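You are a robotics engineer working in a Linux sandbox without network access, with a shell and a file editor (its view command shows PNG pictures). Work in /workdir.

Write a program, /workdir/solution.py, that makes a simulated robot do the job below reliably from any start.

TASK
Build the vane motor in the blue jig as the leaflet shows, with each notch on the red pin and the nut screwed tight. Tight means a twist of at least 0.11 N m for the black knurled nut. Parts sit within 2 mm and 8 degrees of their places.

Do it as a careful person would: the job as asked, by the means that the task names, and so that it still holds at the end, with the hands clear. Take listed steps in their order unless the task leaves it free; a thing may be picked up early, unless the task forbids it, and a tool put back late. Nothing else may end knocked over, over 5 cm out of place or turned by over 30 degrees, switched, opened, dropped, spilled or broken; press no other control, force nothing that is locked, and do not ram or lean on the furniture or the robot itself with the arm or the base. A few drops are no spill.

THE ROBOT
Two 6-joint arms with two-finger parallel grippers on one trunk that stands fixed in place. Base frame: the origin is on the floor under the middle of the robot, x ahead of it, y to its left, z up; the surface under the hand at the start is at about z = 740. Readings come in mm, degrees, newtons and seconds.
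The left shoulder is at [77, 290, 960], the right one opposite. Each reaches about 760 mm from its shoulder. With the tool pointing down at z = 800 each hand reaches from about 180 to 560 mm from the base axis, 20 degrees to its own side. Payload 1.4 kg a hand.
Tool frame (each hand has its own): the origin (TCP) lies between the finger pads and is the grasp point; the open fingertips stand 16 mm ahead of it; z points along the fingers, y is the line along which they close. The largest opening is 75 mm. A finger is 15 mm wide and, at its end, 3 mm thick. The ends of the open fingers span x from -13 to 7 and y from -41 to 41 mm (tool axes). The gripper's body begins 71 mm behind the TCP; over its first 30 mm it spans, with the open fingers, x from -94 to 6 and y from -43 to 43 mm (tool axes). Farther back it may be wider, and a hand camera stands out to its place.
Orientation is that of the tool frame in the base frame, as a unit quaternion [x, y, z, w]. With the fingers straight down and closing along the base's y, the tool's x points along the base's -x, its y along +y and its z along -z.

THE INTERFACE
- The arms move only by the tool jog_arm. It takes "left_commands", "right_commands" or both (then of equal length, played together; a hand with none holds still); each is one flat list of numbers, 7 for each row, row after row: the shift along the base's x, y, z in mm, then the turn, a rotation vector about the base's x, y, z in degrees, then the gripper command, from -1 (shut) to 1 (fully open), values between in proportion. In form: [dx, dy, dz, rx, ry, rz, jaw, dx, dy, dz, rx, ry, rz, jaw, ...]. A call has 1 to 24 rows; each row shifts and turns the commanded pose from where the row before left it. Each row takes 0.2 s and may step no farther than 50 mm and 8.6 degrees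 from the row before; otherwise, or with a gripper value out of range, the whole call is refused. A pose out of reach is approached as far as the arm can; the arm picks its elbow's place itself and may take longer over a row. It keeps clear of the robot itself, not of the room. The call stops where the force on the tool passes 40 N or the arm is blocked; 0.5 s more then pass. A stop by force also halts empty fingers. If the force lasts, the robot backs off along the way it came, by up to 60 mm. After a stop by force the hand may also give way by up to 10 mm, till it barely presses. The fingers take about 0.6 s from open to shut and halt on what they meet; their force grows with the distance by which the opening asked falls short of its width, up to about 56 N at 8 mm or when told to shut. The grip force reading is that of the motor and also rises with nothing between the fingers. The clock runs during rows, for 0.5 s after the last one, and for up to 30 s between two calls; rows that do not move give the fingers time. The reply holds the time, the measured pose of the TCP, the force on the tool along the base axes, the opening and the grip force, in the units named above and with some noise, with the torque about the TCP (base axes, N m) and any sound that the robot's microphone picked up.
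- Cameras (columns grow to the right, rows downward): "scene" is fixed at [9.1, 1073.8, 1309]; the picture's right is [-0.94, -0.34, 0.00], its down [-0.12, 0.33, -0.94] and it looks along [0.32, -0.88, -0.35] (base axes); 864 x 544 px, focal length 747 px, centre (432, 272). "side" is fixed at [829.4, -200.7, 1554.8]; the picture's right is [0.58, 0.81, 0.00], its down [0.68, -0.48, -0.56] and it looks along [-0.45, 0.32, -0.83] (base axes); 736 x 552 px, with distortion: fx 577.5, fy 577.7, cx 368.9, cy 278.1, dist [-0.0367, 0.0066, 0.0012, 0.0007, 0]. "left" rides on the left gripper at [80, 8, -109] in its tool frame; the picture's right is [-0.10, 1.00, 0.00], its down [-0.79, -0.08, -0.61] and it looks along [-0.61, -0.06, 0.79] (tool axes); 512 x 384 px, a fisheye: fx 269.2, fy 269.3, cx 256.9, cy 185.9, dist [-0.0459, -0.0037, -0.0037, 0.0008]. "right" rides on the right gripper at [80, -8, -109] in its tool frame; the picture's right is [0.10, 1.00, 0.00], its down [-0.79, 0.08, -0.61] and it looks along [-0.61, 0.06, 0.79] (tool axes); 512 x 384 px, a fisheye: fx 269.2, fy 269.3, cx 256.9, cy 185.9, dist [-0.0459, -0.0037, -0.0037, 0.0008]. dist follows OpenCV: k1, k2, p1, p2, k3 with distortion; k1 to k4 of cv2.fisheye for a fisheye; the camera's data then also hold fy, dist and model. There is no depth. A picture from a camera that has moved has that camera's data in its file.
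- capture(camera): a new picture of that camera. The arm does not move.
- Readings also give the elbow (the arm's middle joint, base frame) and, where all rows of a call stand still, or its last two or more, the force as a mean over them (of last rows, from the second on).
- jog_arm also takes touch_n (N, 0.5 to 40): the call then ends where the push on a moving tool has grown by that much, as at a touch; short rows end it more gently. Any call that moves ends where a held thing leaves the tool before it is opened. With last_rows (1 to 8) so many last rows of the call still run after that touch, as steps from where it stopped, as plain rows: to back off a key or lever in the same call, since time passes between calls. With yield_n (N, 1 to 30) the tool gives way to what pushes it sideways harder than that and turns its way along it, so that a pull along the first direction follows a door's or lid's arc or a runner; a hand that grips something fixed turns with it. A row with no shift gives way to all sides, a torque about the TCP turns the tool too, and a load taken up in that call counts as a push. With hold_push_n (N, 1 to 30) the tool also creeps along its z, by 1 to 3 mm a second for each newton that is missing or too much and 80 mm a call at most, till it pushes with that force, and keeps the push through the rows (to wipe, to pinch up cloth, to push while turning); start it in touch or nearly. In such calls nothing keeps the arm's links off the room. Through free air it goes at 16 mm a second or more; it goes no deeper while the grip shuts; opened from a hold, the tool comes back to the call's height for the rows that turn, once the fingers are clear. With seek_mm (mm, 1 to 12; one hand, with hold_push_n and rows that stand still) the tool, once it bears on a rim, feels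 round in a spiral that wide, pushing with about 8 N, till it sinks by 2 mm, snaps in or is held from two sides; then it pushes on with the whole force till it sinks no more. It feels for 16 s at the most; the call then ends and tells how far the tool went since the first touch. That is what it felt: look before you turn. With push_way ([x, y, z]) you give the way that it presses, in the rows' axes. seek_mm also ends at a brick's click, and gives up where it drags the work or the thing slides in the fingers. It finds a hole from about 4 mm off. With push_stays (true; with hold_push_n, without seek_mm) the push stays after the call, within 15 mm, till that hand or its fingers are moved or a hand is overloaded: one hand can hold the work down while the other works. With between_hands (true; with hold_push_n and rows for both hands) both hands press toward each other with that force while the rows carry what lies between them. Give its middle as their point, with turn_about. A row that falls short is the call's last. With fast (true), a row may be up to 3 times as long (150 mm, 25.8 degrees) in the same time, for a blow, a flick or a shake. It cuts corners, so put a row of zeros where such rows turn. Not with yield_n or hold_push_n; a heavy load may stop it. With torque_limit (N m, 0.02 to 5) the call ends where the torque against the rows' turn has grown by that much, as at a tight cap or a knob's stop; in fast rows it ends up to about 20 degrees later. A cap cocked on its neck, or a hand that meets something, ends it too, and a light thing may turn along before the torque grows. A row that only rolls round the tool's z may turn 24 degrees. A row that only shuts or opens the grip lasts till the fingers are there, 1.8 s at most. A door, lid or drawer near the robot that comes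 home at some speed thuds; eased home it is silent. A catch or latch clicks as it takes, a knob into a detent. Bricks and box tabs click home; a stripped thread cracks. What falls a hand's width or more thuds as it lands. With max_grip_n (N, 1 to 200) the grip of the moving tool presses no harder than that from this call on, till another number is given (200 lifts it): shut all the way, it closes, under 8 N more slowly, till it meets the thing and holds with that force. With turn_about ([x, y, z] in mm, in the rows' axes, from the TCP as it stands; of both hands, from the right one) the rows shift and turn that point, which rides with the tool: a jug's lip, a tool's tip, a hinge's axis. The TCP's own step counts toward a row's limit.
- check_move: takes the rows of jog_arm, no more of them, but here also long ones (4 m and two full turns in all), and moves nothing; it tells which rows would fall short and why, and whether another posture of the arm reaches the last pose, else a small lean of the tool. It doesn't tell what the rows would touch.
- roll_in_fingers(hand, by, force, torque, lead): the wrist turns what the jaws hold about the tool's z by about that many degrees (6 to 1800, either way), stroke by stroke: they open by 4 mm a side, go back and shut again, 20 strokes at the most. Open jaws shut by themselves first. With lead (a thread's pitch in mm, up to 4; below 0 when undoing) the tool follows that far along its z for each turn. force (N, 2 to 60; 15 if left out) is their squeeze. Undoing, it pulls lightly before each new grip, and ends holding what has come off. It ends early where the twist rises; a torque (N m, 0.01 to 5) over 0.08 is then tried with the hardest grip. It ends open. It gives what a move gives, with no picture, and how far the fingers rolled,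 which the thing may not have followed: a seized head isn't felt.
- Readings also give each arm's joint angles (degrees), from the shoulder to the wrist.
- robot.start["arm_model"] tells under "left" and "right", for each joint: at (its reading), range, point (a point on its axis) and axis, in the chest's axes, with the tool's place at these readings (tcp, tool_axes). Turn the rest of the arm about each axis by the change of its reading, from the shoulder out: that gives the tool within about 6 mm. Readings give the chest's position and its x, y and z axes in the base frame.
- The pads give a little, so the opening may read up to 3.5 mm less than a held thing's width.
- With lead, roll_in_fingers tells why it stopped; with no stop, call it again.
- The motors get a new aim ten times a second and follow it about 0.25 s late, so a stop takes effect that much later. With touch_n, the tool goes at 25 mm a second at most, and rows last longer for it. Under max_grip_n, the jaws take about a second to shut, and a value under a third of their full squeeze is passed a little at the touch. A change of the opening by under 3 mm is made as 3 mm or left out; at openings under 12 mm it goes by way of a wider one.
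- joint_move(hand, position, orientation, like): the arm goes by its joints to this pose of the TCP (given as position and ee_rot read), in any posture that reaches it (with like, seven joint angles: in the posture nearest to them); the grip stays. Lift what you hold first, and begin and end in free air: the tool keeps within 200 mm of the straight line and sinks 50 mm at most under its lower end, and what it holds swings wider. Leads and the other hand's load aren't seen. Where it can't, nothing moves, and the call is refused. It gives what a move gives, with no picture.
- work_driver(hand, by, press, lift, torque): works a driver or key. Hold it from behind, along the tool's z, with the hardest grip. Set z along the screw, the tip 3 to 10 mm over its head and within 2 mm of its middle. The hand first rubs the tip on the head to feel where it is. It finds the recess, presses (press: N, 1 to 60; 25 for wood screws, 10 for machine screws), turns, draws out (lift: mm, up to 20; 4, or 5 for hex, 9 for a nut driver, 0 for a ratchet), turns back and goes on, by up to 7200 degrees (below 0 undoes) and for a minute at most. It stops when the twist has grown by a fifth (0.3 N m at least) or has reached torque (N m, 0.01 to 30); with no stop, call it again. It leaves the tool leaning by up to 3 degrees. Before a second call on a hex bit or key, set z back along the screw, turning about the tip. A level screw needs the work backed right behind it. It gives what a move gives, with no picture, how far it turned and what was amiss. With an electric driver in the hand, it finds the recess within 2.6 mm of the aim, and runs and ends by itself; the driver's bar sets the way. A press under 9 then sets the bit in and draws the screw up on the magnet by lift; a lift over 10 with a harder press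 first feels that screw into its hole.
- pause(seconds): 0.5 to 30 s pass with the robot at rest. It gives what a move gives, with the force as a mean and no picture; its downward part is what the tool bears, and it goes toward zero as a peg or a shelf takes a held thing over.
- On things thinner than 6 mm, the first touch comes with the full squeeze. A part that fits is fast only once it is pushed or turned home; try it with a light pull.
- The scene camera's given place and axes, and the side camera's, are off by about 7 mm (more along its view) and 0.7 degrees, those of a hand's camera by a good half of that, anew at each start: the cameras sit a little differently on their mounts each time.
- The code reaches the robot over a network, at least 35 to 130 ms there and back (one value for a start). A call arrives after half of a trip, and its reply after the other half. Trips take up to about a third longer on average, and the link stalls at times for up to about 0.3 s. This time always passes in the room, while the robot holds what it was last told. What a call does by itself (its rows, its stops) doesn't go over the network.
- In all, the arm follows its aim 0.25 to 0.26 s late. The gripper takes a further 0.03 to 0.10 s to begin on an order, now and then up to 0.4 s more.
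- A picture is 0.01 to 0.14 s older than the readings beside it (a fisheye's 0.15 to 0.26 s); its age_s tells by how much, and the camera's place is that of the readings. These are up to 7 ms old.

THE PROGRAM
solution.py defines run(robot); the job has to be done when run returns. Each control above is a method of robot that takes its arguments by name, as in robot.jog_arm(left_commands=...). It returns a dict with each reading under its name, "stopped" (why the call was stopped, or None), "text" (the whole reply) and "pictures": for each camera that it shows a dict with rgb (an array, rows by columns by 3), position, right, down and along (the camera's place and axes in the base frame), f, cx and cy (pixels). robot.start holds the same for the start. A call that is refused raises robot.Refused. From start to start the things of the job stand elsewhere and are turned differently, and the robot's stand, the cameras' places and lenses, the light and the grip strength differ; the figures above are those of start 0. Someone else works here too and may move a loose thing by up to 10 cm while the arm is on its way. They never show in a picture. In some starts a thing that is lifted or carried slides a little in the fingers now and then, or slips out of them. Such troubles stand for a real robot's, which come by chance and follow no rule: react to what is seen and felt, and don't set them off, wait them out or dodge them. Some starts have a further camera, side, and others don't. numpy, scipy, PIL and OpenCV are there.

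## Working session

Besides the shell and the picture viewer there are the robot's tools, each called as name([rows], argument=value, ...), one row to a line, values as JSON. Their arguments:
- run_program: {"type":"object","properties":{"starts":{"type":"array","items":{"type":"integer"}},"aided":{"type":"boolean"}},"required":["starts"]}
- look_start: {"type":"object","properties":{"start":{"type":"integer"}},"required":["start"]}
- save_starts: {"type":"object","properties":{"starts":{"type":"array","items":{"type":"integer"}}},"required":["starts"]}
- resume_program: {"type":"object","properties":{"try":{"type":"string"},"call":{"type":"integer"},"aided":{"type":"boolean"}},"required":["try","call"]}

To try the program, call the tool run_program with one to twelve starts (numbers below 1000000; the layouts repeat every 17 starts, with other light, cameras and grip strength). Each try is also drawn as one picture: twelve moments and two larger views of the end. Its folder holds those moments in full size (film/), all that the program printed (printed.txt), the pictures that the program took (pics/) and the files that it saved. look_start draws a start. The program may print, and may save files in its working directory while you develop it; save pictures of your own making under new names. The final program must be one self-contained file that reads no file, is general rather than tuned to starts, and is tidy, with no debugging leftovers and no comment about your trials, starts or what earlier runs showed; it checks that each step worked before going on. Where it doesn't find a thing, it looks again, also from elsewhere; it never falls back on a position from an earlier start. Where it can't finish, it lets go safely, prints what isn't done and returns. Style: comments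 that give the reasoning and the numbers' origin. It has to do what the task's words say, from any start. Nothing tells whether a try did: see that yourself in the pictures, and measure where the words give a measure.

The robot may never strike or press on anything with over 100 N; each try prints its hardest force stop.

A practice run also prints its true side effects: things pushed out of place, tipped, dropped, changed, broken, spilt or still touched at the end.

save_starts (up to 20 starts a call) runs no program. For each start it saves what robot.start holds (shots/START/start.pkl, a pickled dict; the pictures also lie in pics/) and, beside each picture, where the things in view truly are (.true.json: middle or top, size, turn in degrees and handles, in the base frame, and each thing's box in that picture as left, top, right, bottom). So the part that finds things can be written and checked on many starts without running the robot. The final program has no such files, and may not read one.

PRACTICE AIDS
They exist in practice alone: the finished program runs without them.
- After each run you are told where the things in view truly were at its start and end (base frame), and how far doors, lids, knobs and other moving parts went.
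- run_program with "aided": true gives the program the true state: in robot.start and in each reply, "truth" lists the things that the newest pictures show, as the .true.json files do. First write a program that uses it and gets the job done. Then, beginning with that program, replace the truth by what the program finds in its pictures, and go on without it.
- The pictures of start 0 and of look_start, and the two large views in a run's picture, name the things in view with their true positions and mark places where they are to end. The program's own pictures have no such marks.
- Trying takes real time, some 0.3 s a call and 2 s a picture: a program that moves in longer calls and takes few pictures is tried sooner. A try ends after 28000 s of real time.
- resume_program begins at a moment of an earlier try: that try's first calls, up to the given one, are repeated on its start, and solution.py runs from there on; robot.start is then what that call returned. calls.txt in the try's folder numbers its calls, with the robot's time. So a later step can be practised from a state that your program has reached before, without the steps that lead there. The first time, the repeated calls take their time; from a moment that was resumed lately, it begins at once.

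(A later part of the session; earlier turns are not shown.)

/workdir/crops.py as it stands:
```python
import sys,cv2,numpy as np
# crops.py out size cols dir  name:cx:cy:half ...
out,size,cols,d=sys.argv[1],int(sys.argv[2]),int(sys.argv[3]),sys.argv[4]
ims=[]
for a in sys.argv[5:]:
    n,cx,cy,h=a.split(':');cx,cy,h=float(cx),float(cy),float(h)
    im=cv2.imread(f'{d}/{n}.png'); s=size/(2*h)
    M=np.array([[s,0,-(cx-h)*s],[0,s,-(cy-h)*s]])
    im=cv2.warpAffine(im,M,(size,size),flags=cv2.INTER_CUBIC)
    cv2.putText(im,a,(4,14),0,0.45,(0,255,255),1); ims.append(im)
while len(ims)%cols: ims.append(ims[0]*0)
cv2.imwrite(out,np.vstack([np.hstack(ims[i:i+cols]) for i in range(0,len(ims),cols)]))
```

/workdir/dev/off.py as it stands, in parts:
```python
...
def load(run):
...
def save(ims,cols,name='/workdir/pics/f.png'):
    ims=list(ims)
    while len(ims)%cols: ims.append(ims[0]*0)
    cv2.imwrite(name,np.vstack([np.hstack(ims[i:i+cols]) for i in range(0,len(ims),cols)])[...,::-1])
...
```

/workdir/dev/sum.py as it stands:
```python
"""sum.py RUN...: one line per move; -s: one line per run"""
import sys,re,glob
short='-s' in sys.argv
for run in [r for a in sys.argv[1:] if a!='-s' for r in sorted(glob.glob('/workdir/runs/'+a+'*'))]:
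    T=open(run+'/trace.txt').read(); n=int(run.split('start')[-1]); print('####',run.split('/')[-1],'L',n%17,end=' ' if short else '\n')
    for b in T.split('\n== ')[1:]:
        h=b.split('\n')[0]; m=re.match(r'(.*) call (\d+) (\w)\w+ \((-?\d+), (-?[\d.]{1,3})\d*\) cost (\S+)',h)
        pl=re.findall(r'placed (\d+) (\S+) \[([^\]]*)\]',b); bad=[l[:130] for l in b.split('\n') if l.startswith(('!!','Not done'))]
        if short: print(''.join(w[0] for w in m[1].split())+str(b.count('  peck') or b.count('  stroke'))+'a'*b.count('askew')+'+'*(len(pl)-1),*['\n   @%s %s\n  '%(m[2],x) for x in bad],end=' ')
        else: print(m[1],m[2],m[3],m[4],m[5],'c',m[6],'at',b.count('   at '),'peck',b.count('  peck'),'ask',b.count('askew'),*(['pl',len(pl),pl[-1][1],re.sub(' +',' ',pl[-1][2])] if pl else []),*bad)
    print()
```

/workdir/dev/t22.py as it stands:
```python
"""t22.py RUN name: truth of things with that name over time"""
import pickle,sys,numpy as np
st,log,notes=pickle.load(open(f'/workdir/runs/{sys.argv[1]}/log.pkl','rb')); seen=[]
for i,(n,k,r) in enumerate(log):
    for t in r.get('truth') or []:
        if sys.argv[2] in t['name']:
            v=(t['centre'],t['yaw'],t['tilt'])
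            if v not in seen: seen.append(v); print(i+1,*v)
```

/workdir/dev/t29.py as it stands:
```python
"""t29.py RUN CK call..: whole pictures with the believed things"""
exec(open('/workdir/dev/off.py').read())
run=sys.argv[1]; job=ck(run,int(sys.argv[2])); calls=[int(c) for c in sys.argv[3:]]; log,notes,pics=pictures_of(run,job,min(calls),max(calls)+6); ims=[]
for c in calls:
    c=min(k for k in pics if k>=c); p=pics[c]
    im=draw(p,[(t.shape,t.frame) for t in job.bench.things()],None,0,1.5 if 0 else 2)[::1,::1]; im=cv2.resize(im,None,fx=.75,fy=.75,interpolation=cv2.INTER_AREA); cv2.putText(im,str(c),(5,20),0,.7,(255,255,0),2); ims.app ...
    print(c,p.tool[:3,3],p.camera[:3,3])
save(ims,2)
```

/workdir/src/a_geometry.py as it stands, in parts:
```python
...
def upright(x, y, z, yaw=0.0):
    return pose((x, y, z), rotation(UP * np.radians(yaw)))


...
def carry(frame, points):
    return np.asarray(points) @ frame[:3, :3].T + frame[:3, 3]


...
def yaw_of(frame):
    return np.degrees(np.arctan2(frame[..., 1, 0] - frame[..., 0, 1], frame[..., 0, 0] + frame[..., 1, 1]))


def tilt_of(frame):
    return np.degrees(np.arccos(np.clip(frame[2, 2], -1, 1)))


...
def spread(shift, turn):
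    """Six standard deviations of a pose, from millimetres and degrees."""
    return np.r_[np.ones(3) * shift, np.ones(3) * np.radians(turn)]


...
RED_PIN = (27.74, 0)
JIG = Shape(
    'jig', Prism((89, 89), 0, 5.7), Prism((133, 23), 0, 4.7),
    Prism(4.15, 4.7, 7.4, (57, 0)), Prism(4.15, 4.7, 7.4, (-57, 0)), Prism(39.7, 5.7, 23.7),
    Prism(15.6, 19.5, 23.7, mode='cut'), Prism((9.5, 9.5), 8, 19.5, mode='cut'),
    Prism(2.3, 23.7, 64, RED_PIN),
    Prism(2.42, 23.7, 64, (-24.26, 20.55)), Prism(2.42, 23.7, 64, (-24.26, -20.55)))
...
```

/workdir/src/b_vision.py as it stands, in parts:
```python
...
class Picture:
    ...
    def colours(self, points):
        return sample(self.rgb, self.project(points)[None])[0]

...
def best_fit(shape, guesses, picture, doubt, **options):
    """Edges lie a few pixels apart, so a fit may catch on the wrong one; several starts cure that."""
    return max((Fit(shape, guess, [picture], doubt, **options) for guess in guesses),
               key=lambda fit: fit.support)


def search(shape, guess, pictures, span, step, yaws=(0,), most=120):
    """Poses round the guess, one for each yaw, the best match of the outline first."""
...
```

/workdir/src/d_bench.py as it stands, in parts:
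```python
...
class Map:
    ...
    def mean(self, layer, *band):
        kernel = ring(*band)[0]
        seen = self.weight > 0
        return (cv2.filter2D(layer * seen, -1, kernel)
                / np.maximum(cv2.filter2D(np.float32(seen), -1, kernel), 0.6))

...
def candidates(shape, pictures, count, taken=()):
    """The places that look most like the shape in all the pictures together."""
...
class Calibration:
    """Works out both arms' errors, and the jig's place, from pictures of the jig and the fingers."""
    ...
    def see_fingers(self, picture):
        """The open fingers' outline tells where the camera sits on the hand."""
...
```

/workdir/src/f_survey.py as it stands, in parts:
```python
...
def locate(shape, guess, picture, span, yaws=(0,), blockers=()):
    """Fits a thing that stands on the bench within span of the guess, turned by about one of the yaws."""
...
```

```bash
cd /workdir; python3 dev/sum.py -s 028; cut -c1-330 runs/028_start157/trace.txt | head -40; grep -A40 -m1 '== upper plate' runs/028_start159/trace.txt | cut -c1-240
```

```text
#### 028_start154 L 1 b1 lp1 r0 r1 c1 v1+ v1+ v1 v3a up0 up1 b0 b1 n1 s13 
#### 028_start157 L 4 
#### 028_start159 L 6 b7 lp1 r0 r1 c1 v1+ v1 v2+ v1 up0 up0 
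   @252 !! the upper plate is not where it was
   up0 up0 
   @276 !! the fingers do not get round the upper plate
   up0 up0 
   @299 !! the fingers do not get round the upper plate
   up0 up0 
   @318 !! the upper plate is not where it was
   
   @318 !! STOP call 329 ['clock: 613.1', "left joints allow a turn about the tool's z of: [0.0, -40.0]", 'stops so far: 2, the hardest at
   
   @318 Not done: fit the upper plate, fit the bearing, fit the nut, tighten the nut. Stopped because the left arm fell short: stopped in 
   
   @318 !! STOP call 331 ['clock: 615.7', "left joints allow a turn about the tool's z of: [0.0, -40.0]", 'stops so far: 3, the hardest at
   
   @318 Not done: take the hands away. Stopped because the left arm fell short: stopped in row 5 (left hand): the force on the tool passed
   
#### 028_start161 L 8 b0 b1 lp1 r1 c1 v2 v1 v1 v1 up1 b1 n1a s13 
!! STOP call 10 ['clock: 19.1', "left joints allow a turn about the tool's z of: [70.0, 0.0]", 'stops so far: 1', 'stopped in row 12 (left hand): the arm was blocked; the commanded pose is now the measured one']
A view is left out: the left arm fell short: stopped in row 12 (left hand): the arm was blocked; the commanded pose is now the measured one.
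!! STOP call 12 ['clock: 20.7', "left joints allow a turn about the tool's z of: [70.0, -10.0]", 'stops so far: 2, the hardest at 40 N', 'stopped in row 2 (left hand): the force on the tool passed its limit at 40 N (the readings are from after the stop); the commanded pose is now the measured one']
A view is left out: the left arm fell short: stopped in row 2 (left hand): the force on the tool passed its limit at 40 N (the readings are from after the stop); the commanded pose is now the measured one.
   drift 0.4 40
  jig views [1, 0]
   drift 5.5 28
   drift 13.9 33
   drift 11.8 33
   drift 1.2 33
  jig views [1, 0]
Not done: fit the bearing, fit the lower plate, fit the rotor, fit the cylinder, fit the vane, fit the vane, fit the vane, fit the vane, fit the upper plate, fit the bearing, fit the nut, tighten the nut. Stopped because the jig is not in sight.
== upper plate call 241 left (36, 4.0) cost 4.9 at [584. 111.] to [492.  61. 798.] yaws [52, -95]
   drift 18.4 27
   drift 0.5 28
   drift 1.9 26
   drift 0.3 26
   check upper plate 250 0.73 [ 8.7 -6.5  3.6  0.2 -0.1  4.5] z 743.6 notch 0.69
== upper plate call 252 left (36, 4.0) cost 5.2 at [593. 104.] to [492.  61. 798.] yaws [45, -107]
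   check bearing 105 0.91 [ 7.5 -4.7  1.1  0.  -0.  -0. ] z 741.1 notch 0.91
   check upper plate 252 0.75 [-3.1  1.  -0.5  0.3 -0.1  0.2] z 743.1 notch 0.69
   drift 0.5 38
   check upper plate 18 0.48 [-10.8   4.1   0.1   0.    0.    0. ] z 743.2 notch 0.0
!! the upper plate is not where it was
    upper plate [589. 109.] 0.67 [(np.float64(0.9), -118), (np.float64(0.83), -117)] 1.02
== upper plate call 268 left (36, 4.0) cost 5.1 at [588. 108.] to [492.  61. 798.] yaws [50, -101]
   drift 42.1 29
   drift 0.5 29
   check upper plate 243 0.83 [ 9.9 -1.5  2.2  0.3 -0.1 -1.6] z 742.2 notch 0.69
== upper plate call 276 left (24, 3.0) cost 5.7 at [598. 106.] to [352.  28. 740.] yaws [-18, -42]
   check upper plate 236 0.82 [-7.6  4.  -1.5  0.1 -0.1  1.6] z 740.7 notch 0.57
   check upper plate 257 0.77 [-0.8  0.  -2.1  0.3  0.   0.2] z 738.7 notch 0.67
   at [-17.5   2.6  -1.1] [ 3.9  0.7 -1.1]
   at [-17.6   1.8  -1.9] [ 3.8  0.6 -1. ]
   at [-17.8   1.2  -2.2] [ 3.8  0.9 -1. ]
   at [-17.9   1.6  -2.3] [ 3.3  0.7 -1. ]
   at [-17.9   1.8  -1.9] [ 3.6  0.6 -0.9]
   at [-17.8   1.8  -2.1] [ 3.6  0.7 -0.9]
   at [-17.8   2.5  -2.2] [ 3.7  0.7 -0.8]
!! the fingers do not get round the upper plate
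== upper plate call 289 left (36, 4.0) cost 5.3 at [590. 110.] to [492.  61. 798.] yaws [50, -101]
   drift 0.6 31
   drift 0.8 31
   drift 9.0 31
   drift 0.5 31
   check upper plate 254 0.73 [ 6.8 -5.6  4.   0.3 -0.2 -1. ] z 742.7 notch 0.77
== upper plate call 299 left (24, 3.0) cost 5.9 at [596. 105.] to [352.  28. 740.] yaws [-47, -72]
   check upper plate 242 0.85 [-6.5  4.8 -2.4  0.2 -0.1  0.3] z 740.2 notch 0.67
   check upper plate 254 0.76 [-0.7  0.8 -1.9  0.3 -0.  -0.2] z 738.3 notch 0.62
   at [-20.6  -7.7  -2.4] [ 2.9 -0.6 -0.1]
   at [-20.   -9.2  -2.8] [ 2.8 -0.9 -0.3]
   at [-19.9  -9.2  -2.9] [ 2.5 -0.7 -0.5]
   at [-20.1  -9.3  -2.9] [ 2.5 -0.7 -0.4]
```

```bash
cd /workdir && cat > dev/calls.py <<'E'
"""calls.py RUN first last: readings per call"""
import pickle,sys,numpy as np
st,log,notes=pickle.load(open(f'/workdir/runs/{sys.argv[1]}/log.pkl','rb'))
for i in range(int(sys.argv[2]),int(sys.argv[3])+1):
    if i>len(log): break
    n,k,r=log[i-1]
    if n=='capture': print(i,'capture',k['camera']); continue
    h=k.get('hand') or ('right' if 'right_commands' in k else 'left')
    print(i,n[:5],h[0],len(k.get(h+'_commands',[]))//7,r[h+'_position'],r[h+'_joint angles'],r[h+'_ft_force'],r[h+'_grip_width'],(r['stopped'] or '')[:40])
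E
python3 dev/calls.py 028_start157 1 16; python3 dev/calls.py 026_start140 1 12; ls runs/028_start157/film | head -20
```

```text
1 jog_a r 14 [259.0, -332.0, 950.1] [-7.3, -5.8, 0.0, 116.8, 68.6, 90.3, -7.4] [3.3, 1.7, 1.7] 75.0 
2 jog_a l 10 [249.6, 179.9, 949.9] [27.1, -1.8, 0.0, 113.2, 68.5, 89.9, 27.2] [1.3, -2.7, 0.2] 75.0 
3 capture left
4 jog_a l 10 [370.0, 158.8, 939.7] [23.4, 20.0, 0.0, 89.4, 65.3, 91.2, 13.3] [-4.9, 1.7, -1.7] 75.0 
5 capture left
6 jog_a l 9 [451.3, 138.9, 929.4] [22.4, 29.7, 0.0, 77.7, 57.4, 91.8, 7.2] [-1.8, -0.3, 0.4] 75.0 
7 capture left
8 jog_a l 9 [398.4, 60.7, 927.3] [35.2, 28.6, 0.0, 80.0, 57.1, 89.9, 0.1] [4.2, -3.2, 1.1] 75.0 
9 capture left
10 jog_a l 12 [567.6, 37.5, 888.0] [23.7, 65.3, 0.0, 26.8, 65.7, 66.3, -48.3] [-9.0, 3.3, -1.5] 75.0 stopped in row 12 (left hand): the arm w
11 joint l 0 [577.5, 33.0, 890.3] [23.7, 65.3, 0.0, 27.1, 62.8, 66.2, -48.6] [-28.5, 10.2, -6.1] 74.9 
12 jog_a l 8 [557.5, 40.9, 851.7] [23.7, 66.6, 0.0, 31.7, 63.7, 66.1, -48.6] [-3.8, 1.3, -3.4] 74.9 stopped in row 2 (left hand): the force 
13 joint l 0 [548.8, 43.5, 837.9] [23.8, 68.2, 0.0, 31.3, 65.4, 66.0, -48.5] [2.8, -1.4, -1.7] 75.0 
14 jog_a l 11 [520.0, 24.2, 845.9] [29.9, 51.1, 0.0, 62.6, 41.4, 83.2, -13.4] [9.1, -5.4, -0.6] 75.0 
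15 capture left
16 jog_a l 12 [507.5, -39.5, 861.5] [40.4, 61.3, 0.0, 40.2, 56.4, 109.6, 36.1] [3.2, -1.8, 1.2] 75.0 
1 jog_a r 14 [249.2, -331.0, 949.9] [-7.3, -7.8, 0.0, 118.6, 69.0, 90.4, -7.2] [1.7, 0.6, 1.0] 75.0 
2 jog_a l 10 [249.8, 180.4, 949.9] [27.0, -1.9, 0.0, 113.2, 68.3, 89.7, 27.0] [2.0, -2.2, 1.3] 75.0 
3 capture left
4 jog_a l 10 [372.6, 158.9, 938.9] [23.3, 20.5, 0.0, 89.0, 65.2, 91.3, 13.2] [-2.6, 0.1, -0.7] 75.0 
5 capture left
6 jog_a l 9 [450.7, 139.0, 930.6] [22.3, 29.6, 0.0, 77.6, 57.7, 91.8, 7.2] [-2.8, 0.7, -0.8] 75.0 
7 capture left
8 jog_a l 9 [399.0, 59.3, 927.0] [35.4, 28.7, 0.0, 79.8, 56.9, 90.1, 0.4] [3.5, -2.0, 1.1] 75.0 
9 capture left
10 jog_a l 19 [342.5, 94.7, 874.7] [43.3, 14.8, 0.0, 112.8, 45.6, 90.0, -89.5] [2.5, -2.2, 0.0] 75.0 
11 capture left
12 jog_a l 11 [365.1, 180.3, 874.5] [13.7, 11.8, 0.0, 116.6, 46.5, 60.2, -89.9] [2.8, -0.7, -0.3] 75.0 
00_0s.png
01_11s.png
02_24s.png
03_39s.png
04_50s.png
05_65s.png
06_71s.png
07_83s.png
08_96s.png
09_107s.png
10_120s.png
11_135s.png
```

View /workdir/runs/028_start157/film.png

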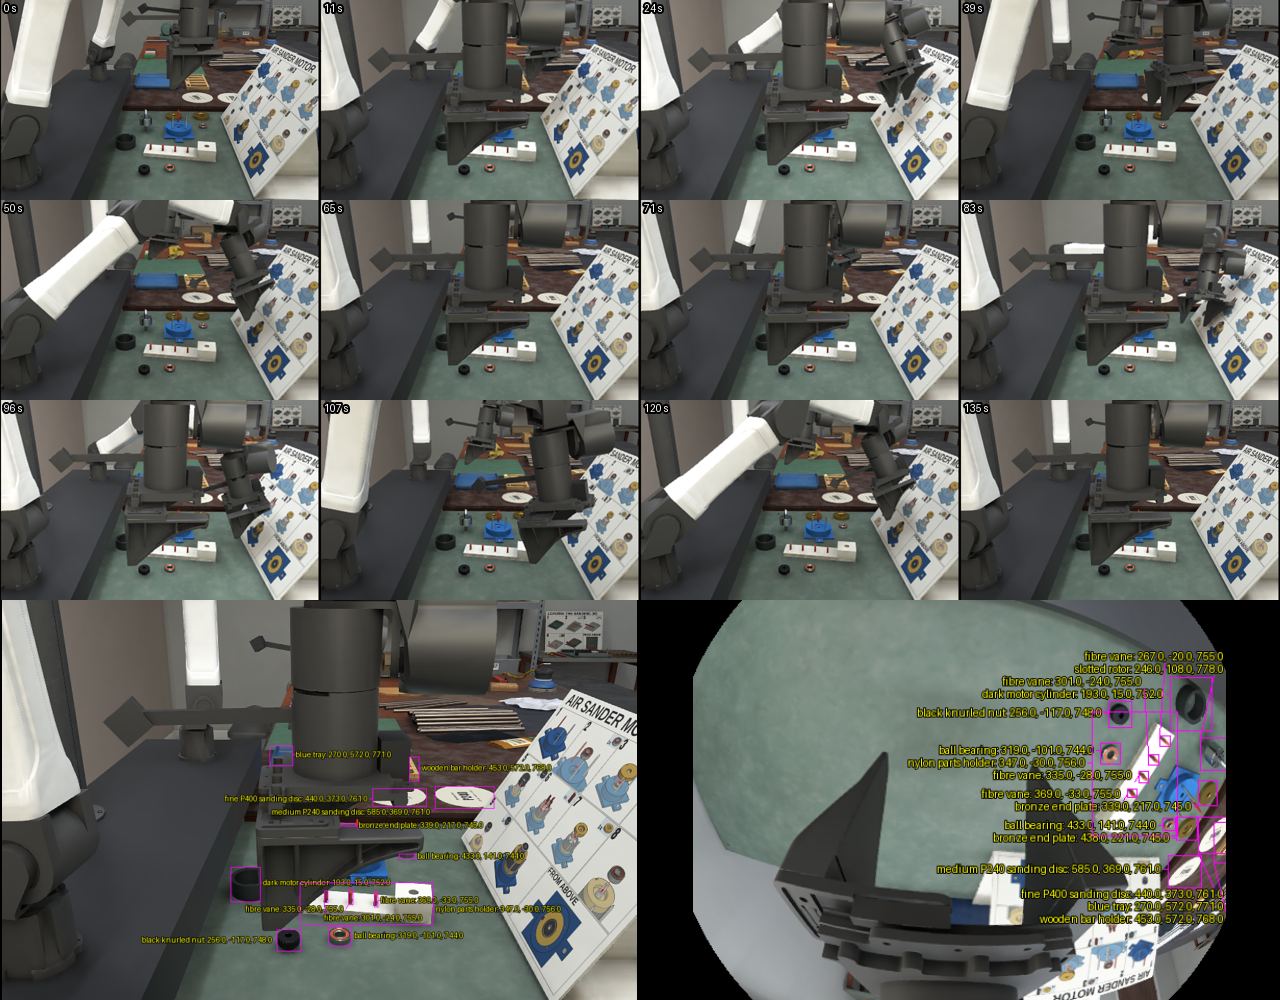

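```bash
cd /workdir && cat > dev/t46.py <<'E'
exec(open('/workdir/dev/off.py').read())
for run in sys.argv[1:]:
    st,log,notes,arms,pics=load(run); C=Calibration(arms); P=pics[:4]
    for p in P: C.see_fingers(p)
    print(run)
    for p in P[::-1]:
        p.locate()
        for sc,place in candidates(JIG,[p],2):
            found = search(JIG, place, [p], 15, 2.5, range(0, 180, 5))[:2]
            fit=best_fit(JIG,[f @ upright(0, 0, 0, yaw) for f in found for yaw in (0, 180)],p,spread(15,3),reach=6)
            pin = p.colours(carry(fit.frame, [[*RED_PIN, z] for z in range(30, 62, 4)])); red = (pin[:, 0] > 1.15 * pin[:, 1]).mean()
            if fit.support>.4: print('  ',p.call,round(sc,2),fit.frame[:3,3].round(),round(yaw_of(fit.frame)),'tilt',round(tilt_of(fit.frame),1),fit.count,round(fit.support,2),red)
E
python3 dev/t46.py 028_start157 026_start140 028_start159 026_start149
```

```text
028_start157
   9 0.3 [362.  70. 741.] 92 tilt 6.5 295 0.94 0.25
   9 0.13 [586. -28. 728.] 99 tilt 1.8 961 0.53 0.375
   7 0.26 [372.  79. 736.] 92 tilt 6.2 235 0.92 0.0
   7 0.13 [583. -11. 729.] -72 tilt 2.2 800 0.48 0.0
   5 0.23 [372.  82. 740.] 92 tilt 7.1 628 0.96 1.0
   3 0.18 [370.  85. 752.] 92 tilt 5.9 420 0.92 1.0
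026_start140
   9 0.31 [362.  70. 742.] 92 tilt 6.4 389 0.91 1.0
   9 0.11 [591. -26. 728.] 58 tilt 3.1 409 0.43 1.0
   7 0.27 [372.  80. 740.] 93 tilt 5.6 287 0.88 0.75
   5 0.25 [373.  83. 740.] 92 tilt 7.2 622 0.94 1.0
   3 0.19 [370.  86. 752.] 92 tilt 6.3 400 0.91 1.0
028_start159
   9 0.23 [504.  30. 749.] 91 tilt 4.6 444 0.92 1.0
   7 0.22 [511.  38. 749.] 91 tilt 4.1 404 0.87 1.0
   7 0.15 [490. 444. 744.] 164 tilt 3.4 311 0.43 0.375
   5 0.23 [511.  40. 751.] 91 tilt 4.2 613 0.8 1.0
   5 0.21 [357. 459. 728.] 34 tilt 3.3 570 0.42 0.0
   3 0.15 [539.  54. 729.] -160 tilt 4.7 497 0.47 0.0
026_start149
   9 0.29 [450. 151. 740.] 90 tilt 0.5 501 0.95 1.0
   7 0.3 [450. 154. 740.] 90 tilt 0.8 525 0.96 1.0
   7 0.11 [636. 123. 742.] 85 tilt 1.3 443 0.44 0.0
   5 0.26 [449. 154. 738.] 90 tilt 0.5 501 0.95 1.0
   3 0.2 [449. 152. 737.] 89 tilt 0.4 997 0.86 1.0
```

```bash
cd /workdir && python3 dev/calls.py 028_start159 241 332 | grep -v capture | grep -v pause | cut -c1-150; python3 dev/t22.py 028_start159 plate | tail -5
```

```text
242 jog_a r 22 [257.6, -337.9, 954.5] [-8.5, -5.9, 0.0, 116.0, 69.8, 89.6, -12.0] [1.9, 0.0, 0.8] 75.1 
243 jog_a l 21 [590.7, 80.8, 870.8] [28.4, 69.6, 0.0, 23.3, 71.1, 124.7, 78.1] [-7.4, 5.4, -0.3] 75.1 
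253 jog_a l 9 [578.8, 87.0, 833.4] [28.4, 70.7, 0.0, 29.0, 67.6, 124.3, 69.8] [3.5, -1.4, 0.3] 75.1 
257 jog_a l 8 [581.6, 85.1, 773.4] [28.6, 72.9, 0.0, 38.3, 55.6, 124.7, 69.7] [6.6, -3.6, 5.8] 71.7 
261 jog_a l 6 [566.3, 94.9, 785.6] [28.5, 71.8, 0.0, 37.4, 62.1, 124.8, 70.0] [-2.2, 1.1, -1.4] 72.1 
262 jog_a l 24 [546.0, 196.3, 847.5] [8.1, 41.0, 0.0, 80.8, 38.9, 64.9, -65.1] [6.1, -1.6, -0.7] 75.1 
263 jog_a l 1 [545.9, 196.2, 847.4] [8.1, 41.0, 0.0, 80.8, 38.9, 64.9, -65.1] [5.1, -1.3, -0.7] 75.1 
265 jog_a l 13 [531.6, 113.1, 849.3] [23.0, 50.9, 0.0, 61.0, 50.1, 91.8, -9.1] [-7.0, 3.3, -1.6] 75.1 
267 jog_a l 15 [479.2, 64.1, 851.9] [35.2, 49.3, 0.0, 64.0, 59.3, 119.8, 61.5] [-4.6, 7.1, 0.7] 74.5 
269 jog_a l 12 [576.4, 82.4, 848.3] [28.7, 69.1, 0.0, 28.7, 69.9, 123.9, 75.9] [-8.2, 5.4, -0.3] 75.1 
277 jog_a l 16 [583.2, 91.9, 834.6] [23.0, 58.7, 0.0, 51.3, 43.7, 95.2, 3.1] [4.6, -2.7, 0.2] 75.1 
279 jog_a l 7 [577.8, 96.0, 765.8] [22.9, 61.7, 0.0, 61.6, 30.5, 95.7, 4.2] [-0.6, -1.0, 5.5] 71.7 
281 jog_a l 6 [577.7, 96.6, 763.9] [22.5, 61.8, 0.0, 62.0, 30.1, 94.7, 4.3] [-8.8, 4.9, 9.2] 71.7 
282 jog_a l 7 [577.3, 95.8, 763.2] [22.6, 61.7, 0.0, 62.3, 29.7, 94.6, 4.5] [-1.2, 0.9, 11.9] 71.7 
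283 jog_a l 7 [576.9, 95.4, 762.8] [22.6, 62.0, 0.0, 61.8, 30.2, 94.5, 4.6] [-8.8, 4.2, 10.9] 71.7 
284 jog_a l 7 [576.9, 95.8, 762.8] [22.5, 61.6, 0.0, 62.6, 29.5, 94.2, 4.6] [-5.8, 2.3, 10.2] 71.7 
285 jog_a l 8 [577.0, 95.9, 763.1] [22.5, 61.6, 0.0, 62.5, 29.6, 94.5, 4.6] [-3.7, 1.8, 11.8] 71.7 
286 jog_a l 8 [577.1, 95.8, 763.0] [22.5, 61.7, 0.0, 62.3, 29.7, 94.5, 4.6] [-2.2, 0.8, 11.8] 71.7 
287 jog_a l 8 [577.4, 96.5, 762.8] [22.5, 61.7, 0.0, 62.4, 29.7, 94.6, 4.7] [-2.5, 2.6, 12.1] 71.7 
288 jog_a l 8 [577.4, 96.3, 762.8] [22.5, 61.9, 0.0, 62.0, 30.0, 94.5, 4.7] [-1.0, 0.5, 11.5] 71.7 
289 jog_a l 7 [563.9, 102.0, 771.9] [23.5, 58.5, 0.0, 66.2, 30.5, 97.8, 4.4] [4.0, -2.3, -1.5] 72.1 
290 jog_a l 18 [563.3, 100.1, 816.1] [27.7, 71.2, 0.0, 31.2, 71.0, 123.8, 75.8] [0.1, 0.5, -2.6] 75.1 
300 jog_a l 22 [576.8, 97.9, 827.9] [21.2, 57.5, 0.0, 54.9, 43.3, 83.2, -25.1] [-1.9, 1.1, -1.0] 75.1 
302 jog_a l 7 [574.7, 102.0, 764.6] [20.8, 60.6, 0.0, 63.8, 30.7, 82.7, -24.9] [-8.7, 2.3, 4.1] 72.1 
304 jog_a l 6 [574.3, 101.5, 762.3] [20.5, 60.7, 0.0, 64.3, 29.9, 81.6, -24.8] [-8.9, 4.3, 11.4] 72.1 
305 jog_a l 8 [573.5, 100.0, 762.0] [20.6, 60.4, 0.0, 65.2, 29.0, 81.6, -24.9] [-4.8, 2.6, 12.1] 72.1 
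306 jog_a l 8 [573.7, 100.1, 761.9] [20.6, 60.5, 0.0, 65.0, 29.2, 81.3, -25.0] [-2.4, 2.9, 13.7] 72.1 
307 jog_a l 8 [573.5, 100.2, 761.9] [20.6, 60.5, 0.0, 65.0, 29.3, 81.3, -24.9] [-5.8, 3.2, 12.7] 72.1 
308 jog_a l 8 [573.5, 100.0, 762.0] [20.6, 60.3, 0.0, 65.3, 28.9, 81.4, -24.8] [-3.7, 2.0, 12.4] 72.1 
309 jog_a l 8 [573.6, 100.3, 761.6] [20.5, 60.8, 0.0, 64.4, 29.8, 81.3, -24.9] [-7.7, 2.9, 13.6] 72.1 
310 jog_a l 8 [573.8, 100.2, 761.6] [20.5, 60.8, 0.0, 64.3, 29.8, 81.2, -24.8] [-2.2, 1.4, 12.8] 72.1 
311 jog_a l 8 [573.6, 100.1, 761.9] [20.5, 60.6, 0.0, 64.8, 29.4, 81.2, -24.9] [-1.5, 1.4, 12.8] 72.1 
312 jog_a l 7 [560.8, 108.0, 775.4] [21.4, 54.7, 0.0, 73.1, 26.1, 84.7, -25.5] [3.3, -1.3, -1.8] 72.1 
313 jog_a l 22 [561.2, 100.1, 818.4] [27.8, 71.6, 0.0, 29.6, 72.6, 123.6, 75.1] [-2.3, 1.3, -0.3] 75.1 
319 jog_a l 11 [572.0, 93.7, 824.2] [27.8, 72.9, 0.0, 26.0, 70.9, 122.9, 67.9] [-0.1, -0.1, -1.6] 75.1 
323 jog_a l 13 [584.0, 88.5, 770.1] [27.8, 78.1, 0.0, 28.1, 61.9, 123.5, 67.8] [7.4, -3.8, 6.3] 71.7 
329 jog_a l 6 [566.9, 99.9, 765.4] [27.7, 78.5, 0.0, 27.9, 67.1, 123.7, 69.2] [-0.3, 0.0, 0.0] 71.7 stopped in row 6 (left hand): the force 
330 joint l 0 [570.9, 97.1, 769.7] [27.7, 78.0, 0.0, 28.1, 66.1, 123.7, 69.2] [7.3, -4.3, 0.9] 72.1 
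331 jog_a l 6 [560.2, 100.9, 786.3] [27.8, 77.0, 0.0, 26.2, 71.8, 123.5, 70.2] [3.5, -2.0, 0.8] 71.7 stopped in row 5 (left hand): the force 
332 joint l 0 [558.6, 101.1, 783.3] [27.9, 76.9, 0.0, 26.9, 71.5, 123.5, 70.2] [6.7, -4.3, -1.2] 72.1 
257 [599.0, 95.0, 745.0] 61.0 0
261 [598.0, 96.0, 745.0] 60.0 0
269 [500.0, 50.0, 769.0] -90.0 180
323 [601.0, 93.0, 745.0] 61.0 0
329 [597.0, 95.0, 745.0] 60.0 0
```

```bash
cd /workdir && python3 - <<'E'
import pickle,numpy as np
np.set_printoptions(precision=1,suppress=True,linewidth=200)
st,log,notes=pickle.load(open('/workdir/runs/028_start159/log.pkl','rb'))
for n in notes:
    if n[0]=='follow' and 225<n[1]<330 and 'left_commands' in log[n[1]-1][1] and n[1] not in range(283,289) and n[1] not in range(305,312): print(n[1],'miss',np.degrees(n[3]),'bias',np.degrees(n[4]),n[6],[l[:150] for l in log[n[1]-1][2]['text'].split('\n') if not l.startswith(('left_','right_','chest','clock','left joints'))])
E
python3 dev/t29.py 028_start159 276 258 280 303 324
```

```text
243 miss [ 0.2  2.  -2.2  2.1  0.6  0.2] bias [ 0.3  0.  -0.1  0.   0.   0.4] True []
253 miss [ 0.1  0.2 -6.1  0.5 -0.5 -0.5] bias [ 0.3  0.  -0.1  0.   0.   0.4] True ['stops so far: 1, the hardest at 40 N']
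257 miss [-0.1 -2.1  1.7 -3.5 -1.  -0.1] bias [ 0.3  0.   0.  -0.1  0.   0.4] True ['stops so far: 1, the hardest at 40 N']
261 miss [ 0.1 -0.4 -2.8 -1.2 -0.1 -0.3] bias [ 0.3  0.   0.  -0.1  0.   0.4] False ['stops so far: 1, the hardest at 40 N']
263 miss [ -0.3   7.1 -19.2  15.5  -2.9   1.1] bias [ 0.2  0.1 -0.1  0.  -0.1  0.5] True ['stops so far: 1, the hardest at 40 N']
265 miss [ -1.1   4.6 -14.    8.5  -4.5   1.5] bias [ 0.1  0.3 -0.2  0.1 -0.2  0.6] True ['stops so far: 1, the hardest at 40 N']
267 miss [ 1.  -0.6 -3.4 -6.7 -3.2  1.6] bias [ 0.2  0.3 -0.2  0.1 -0.3  0.8] True ['stops so far: 1, the hardest at 40 N']
269 miss [ -0.1   4.1 -10.7   3.4   1.1   0. ] bias [ 0.2  0.3 -0.3  0.1 -0.3  0.8] True ['stops so far: 1, the hardest at 40 N']
277 miss [ -1.4   4.5 -14.9   8.5  -4.3   1. ] bias [ 0.2  0.3 -0.3  0.1 -0.3  0.8] True ['stops so far: 1, the hardest at 40 N']
279 miss [-1.3  1.2 -6.7  3.5 -4.2  1.4] bias [ 0.1  0.4 -0.3  0.3 -0.5  0.9] True ['stops so far: 1, the hardest at 40 N']
281 miss [-0.9  2.7 -5.4  0.7 -3.1  1.6] bias [-0.   0.5 -0.5  0.3 -0.6  1. ] True ['stops so far: 1, the hardest at 40 N']
282 miss [-0.9  2.8 -5.7  1.1 -3.1  1.3] bias [-0.   0.5 -0.5  0.4 -0.6  1. ] True ['stops so far: 1, the hardest at 40 N']
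289 miss [-1.   0.6 -6.   4.1 -3.3  0.3] bias [-0.   0.5 -0.5  1.1 -0.6  1. ] False ['stops so far: 1, the hardest at 40 N']
290 miss [ 0.6 -0.4 -8.2 -0.7  1.2  0.1] bias [-0.   0.5 -0.5  0.9 -0.6  1. ] True ['stops so far: 1, the hardest at 40 N']
300 miss [ -1.    9.4 -26.   15.2  -4.5   1. ] bias [-0.   0.5 -0.5  0.9 -0.6  1. ] True ['stops so far: 1, the hardest at 40 N']
302 miss [ -0.8   4.3 -12.9   7.9  -3.9   0.9] bias [-0.   0.6 -0.6  1.1 -0.7  1. ] True ['stops so far: 1, the hardest at 40 N']
304 miss [ -0.6   5.6 -11.6   5.5  -2.9   0.6] bias [-0.   0.7 -0.7  1.2 -0.8  1. ] True ['stops so far: 1, the hardest at 40 N']
312 miss [ -0.8   3.  -10.    7.9  -3.5   0.6] bias [-0.   0.7 -0.7  2.  -0.8  1. ] False ['stops so far: 1, the hardest at 40 N']
313 miss [ 0.5 -0.9 -6.7 -2.3  1.2 -0.2] bias [-0.   0.7 -0.7  1.9 -0.8  1. ] True ['stops so far: 1, the hardest at 40 N']
319 miss [ 0.5  0.2 -7.6 -1.5  0.5 -0.3] bias [-0.   0.7 -0.7  1.7 -0.8  1. ] True ['stops so far: 1, the hardest at 40 N']
323 miss [ 0.4 -2.   1.1 -5.5 -0.2 -0.3] bias [-0.   0.7 -0.6  1.6 -0.8  1. ] True ['stops so far: 1, the hardest at 40 N']
258 [574.46 108.61 769.33] [475.8   24.99 813.11]
280 [570.4  118.52 759.96] [462.22 159.5  832.48]
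303 [567.33 123.44 758.78] [495.46 213.24 832.36]
324 [576.9  111.85 766.52] [478.84  29.81 814.42]
```

View /workdir/pics/f.png

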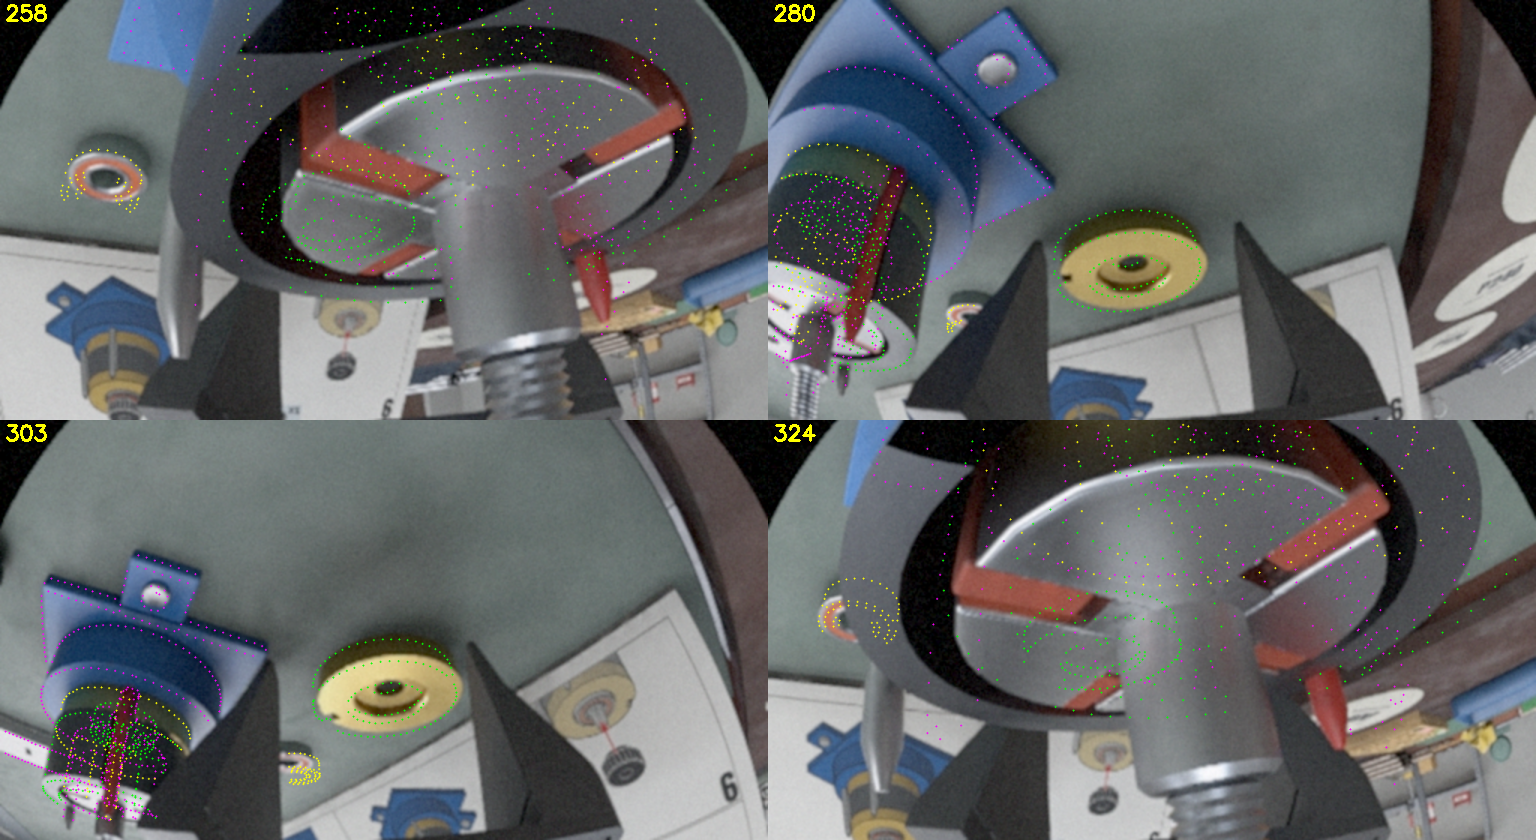

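```bash
cd /workdir && python3 dev/calls.py 028_start159 243 253 | grep -v capture| cut -c1-170; python3 - <<'E'
import pickle,numpy as np
st,log,notes=pickle.load(open('/workdir/runs/028_start159/log.pkl','rb'))
for i in range(243,253):
    print(i+1,[l[:350] for l in log[i][2]['text'].split('\n') if not l.startswith(('left_','right_','chest','clock','left joints'))])
E
python3 crops.py pics/f.png 500 3 runs/028_start157/film 03_39s:330:130:130 00_0s:480:90:110 05_65s:330:130:130 2>&1 | tail -2; python3 -c "
from PIL import Image; print(Image.open('/workdir/runs/028_start157/film/03_39s.png').size)"
```

```text
243 jog_a l 21 [590.7, 80.8, 870.8] [28.4, 69.6, 0.0, 23.3, 71.1, 124.7, 78.1] [-7.4, 5.4, -0.3] 75.1 
245 pause l 0 [577.2, 87.8, 850.1] [28.4, 69.8, 0.0, 26.9, 71.8, 124.7, 78.1] [-25.3, 16.3, -5.8] 75.1 
247 pause l 0 [563.5, 95.6, 826.6] [28.3, 71.5, 0.0, 28.3, 73.6, 124.6, 78.0] [-5.0, 3.9, -3.1] 75.1 stopped (left hand): the force on the to
249 pause l 0 [569.7, 92.6, 833.4] [28.3, 71.7, 0.0, 26.5, 73.4, 124.6, 78.0] [6.2, -3.7, -0.1] 75.1 
251 pause l 0 [569.7, 92.6, 833.4] [28.3, 71.7, 0.0, 26.5, 73.4, 124.6, 78.0] [6.9, -4.8, -0.7] 75.1 
253 jog_a l 9 [578.8, 87.0, 833.4] [28.4, 70.7, 0.0, 29.0, 67.6, 124.3, 69.8] [3.5, -1.4, 0.3] 75.1 
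244 ['taken']
245 []
246 ['taken']
247 ['stops so far: 1, the hardest at 40 N', 'stopped (left hand): the force on the tool passed its limit at 40 N (the readings are from after the stop); the commanded pose is now the measured one']
248 ['taken']
249 ['stops so far: 1, the hardest at 40 N']
250 ['taken']
251 ['stops so far: 1, the hardest at 40 N']
252 ['taken']
253 ['stops so far: 1, the hardest at 40 N']
(640, 400)
```

```bash
cd /workdir && python3 - <<'E'
from PIL import Image
im=Image.open('/workdir/runs/028_start157/film/11_135s.png').convert('RGB').point(lambda v:int(255*(v/255)**.6)).crop((60,0,480,330)).resize((840,660),Image.BICUBIC); im.save('/workdir/pics/f.png')
E
```

```text
(no output)
```

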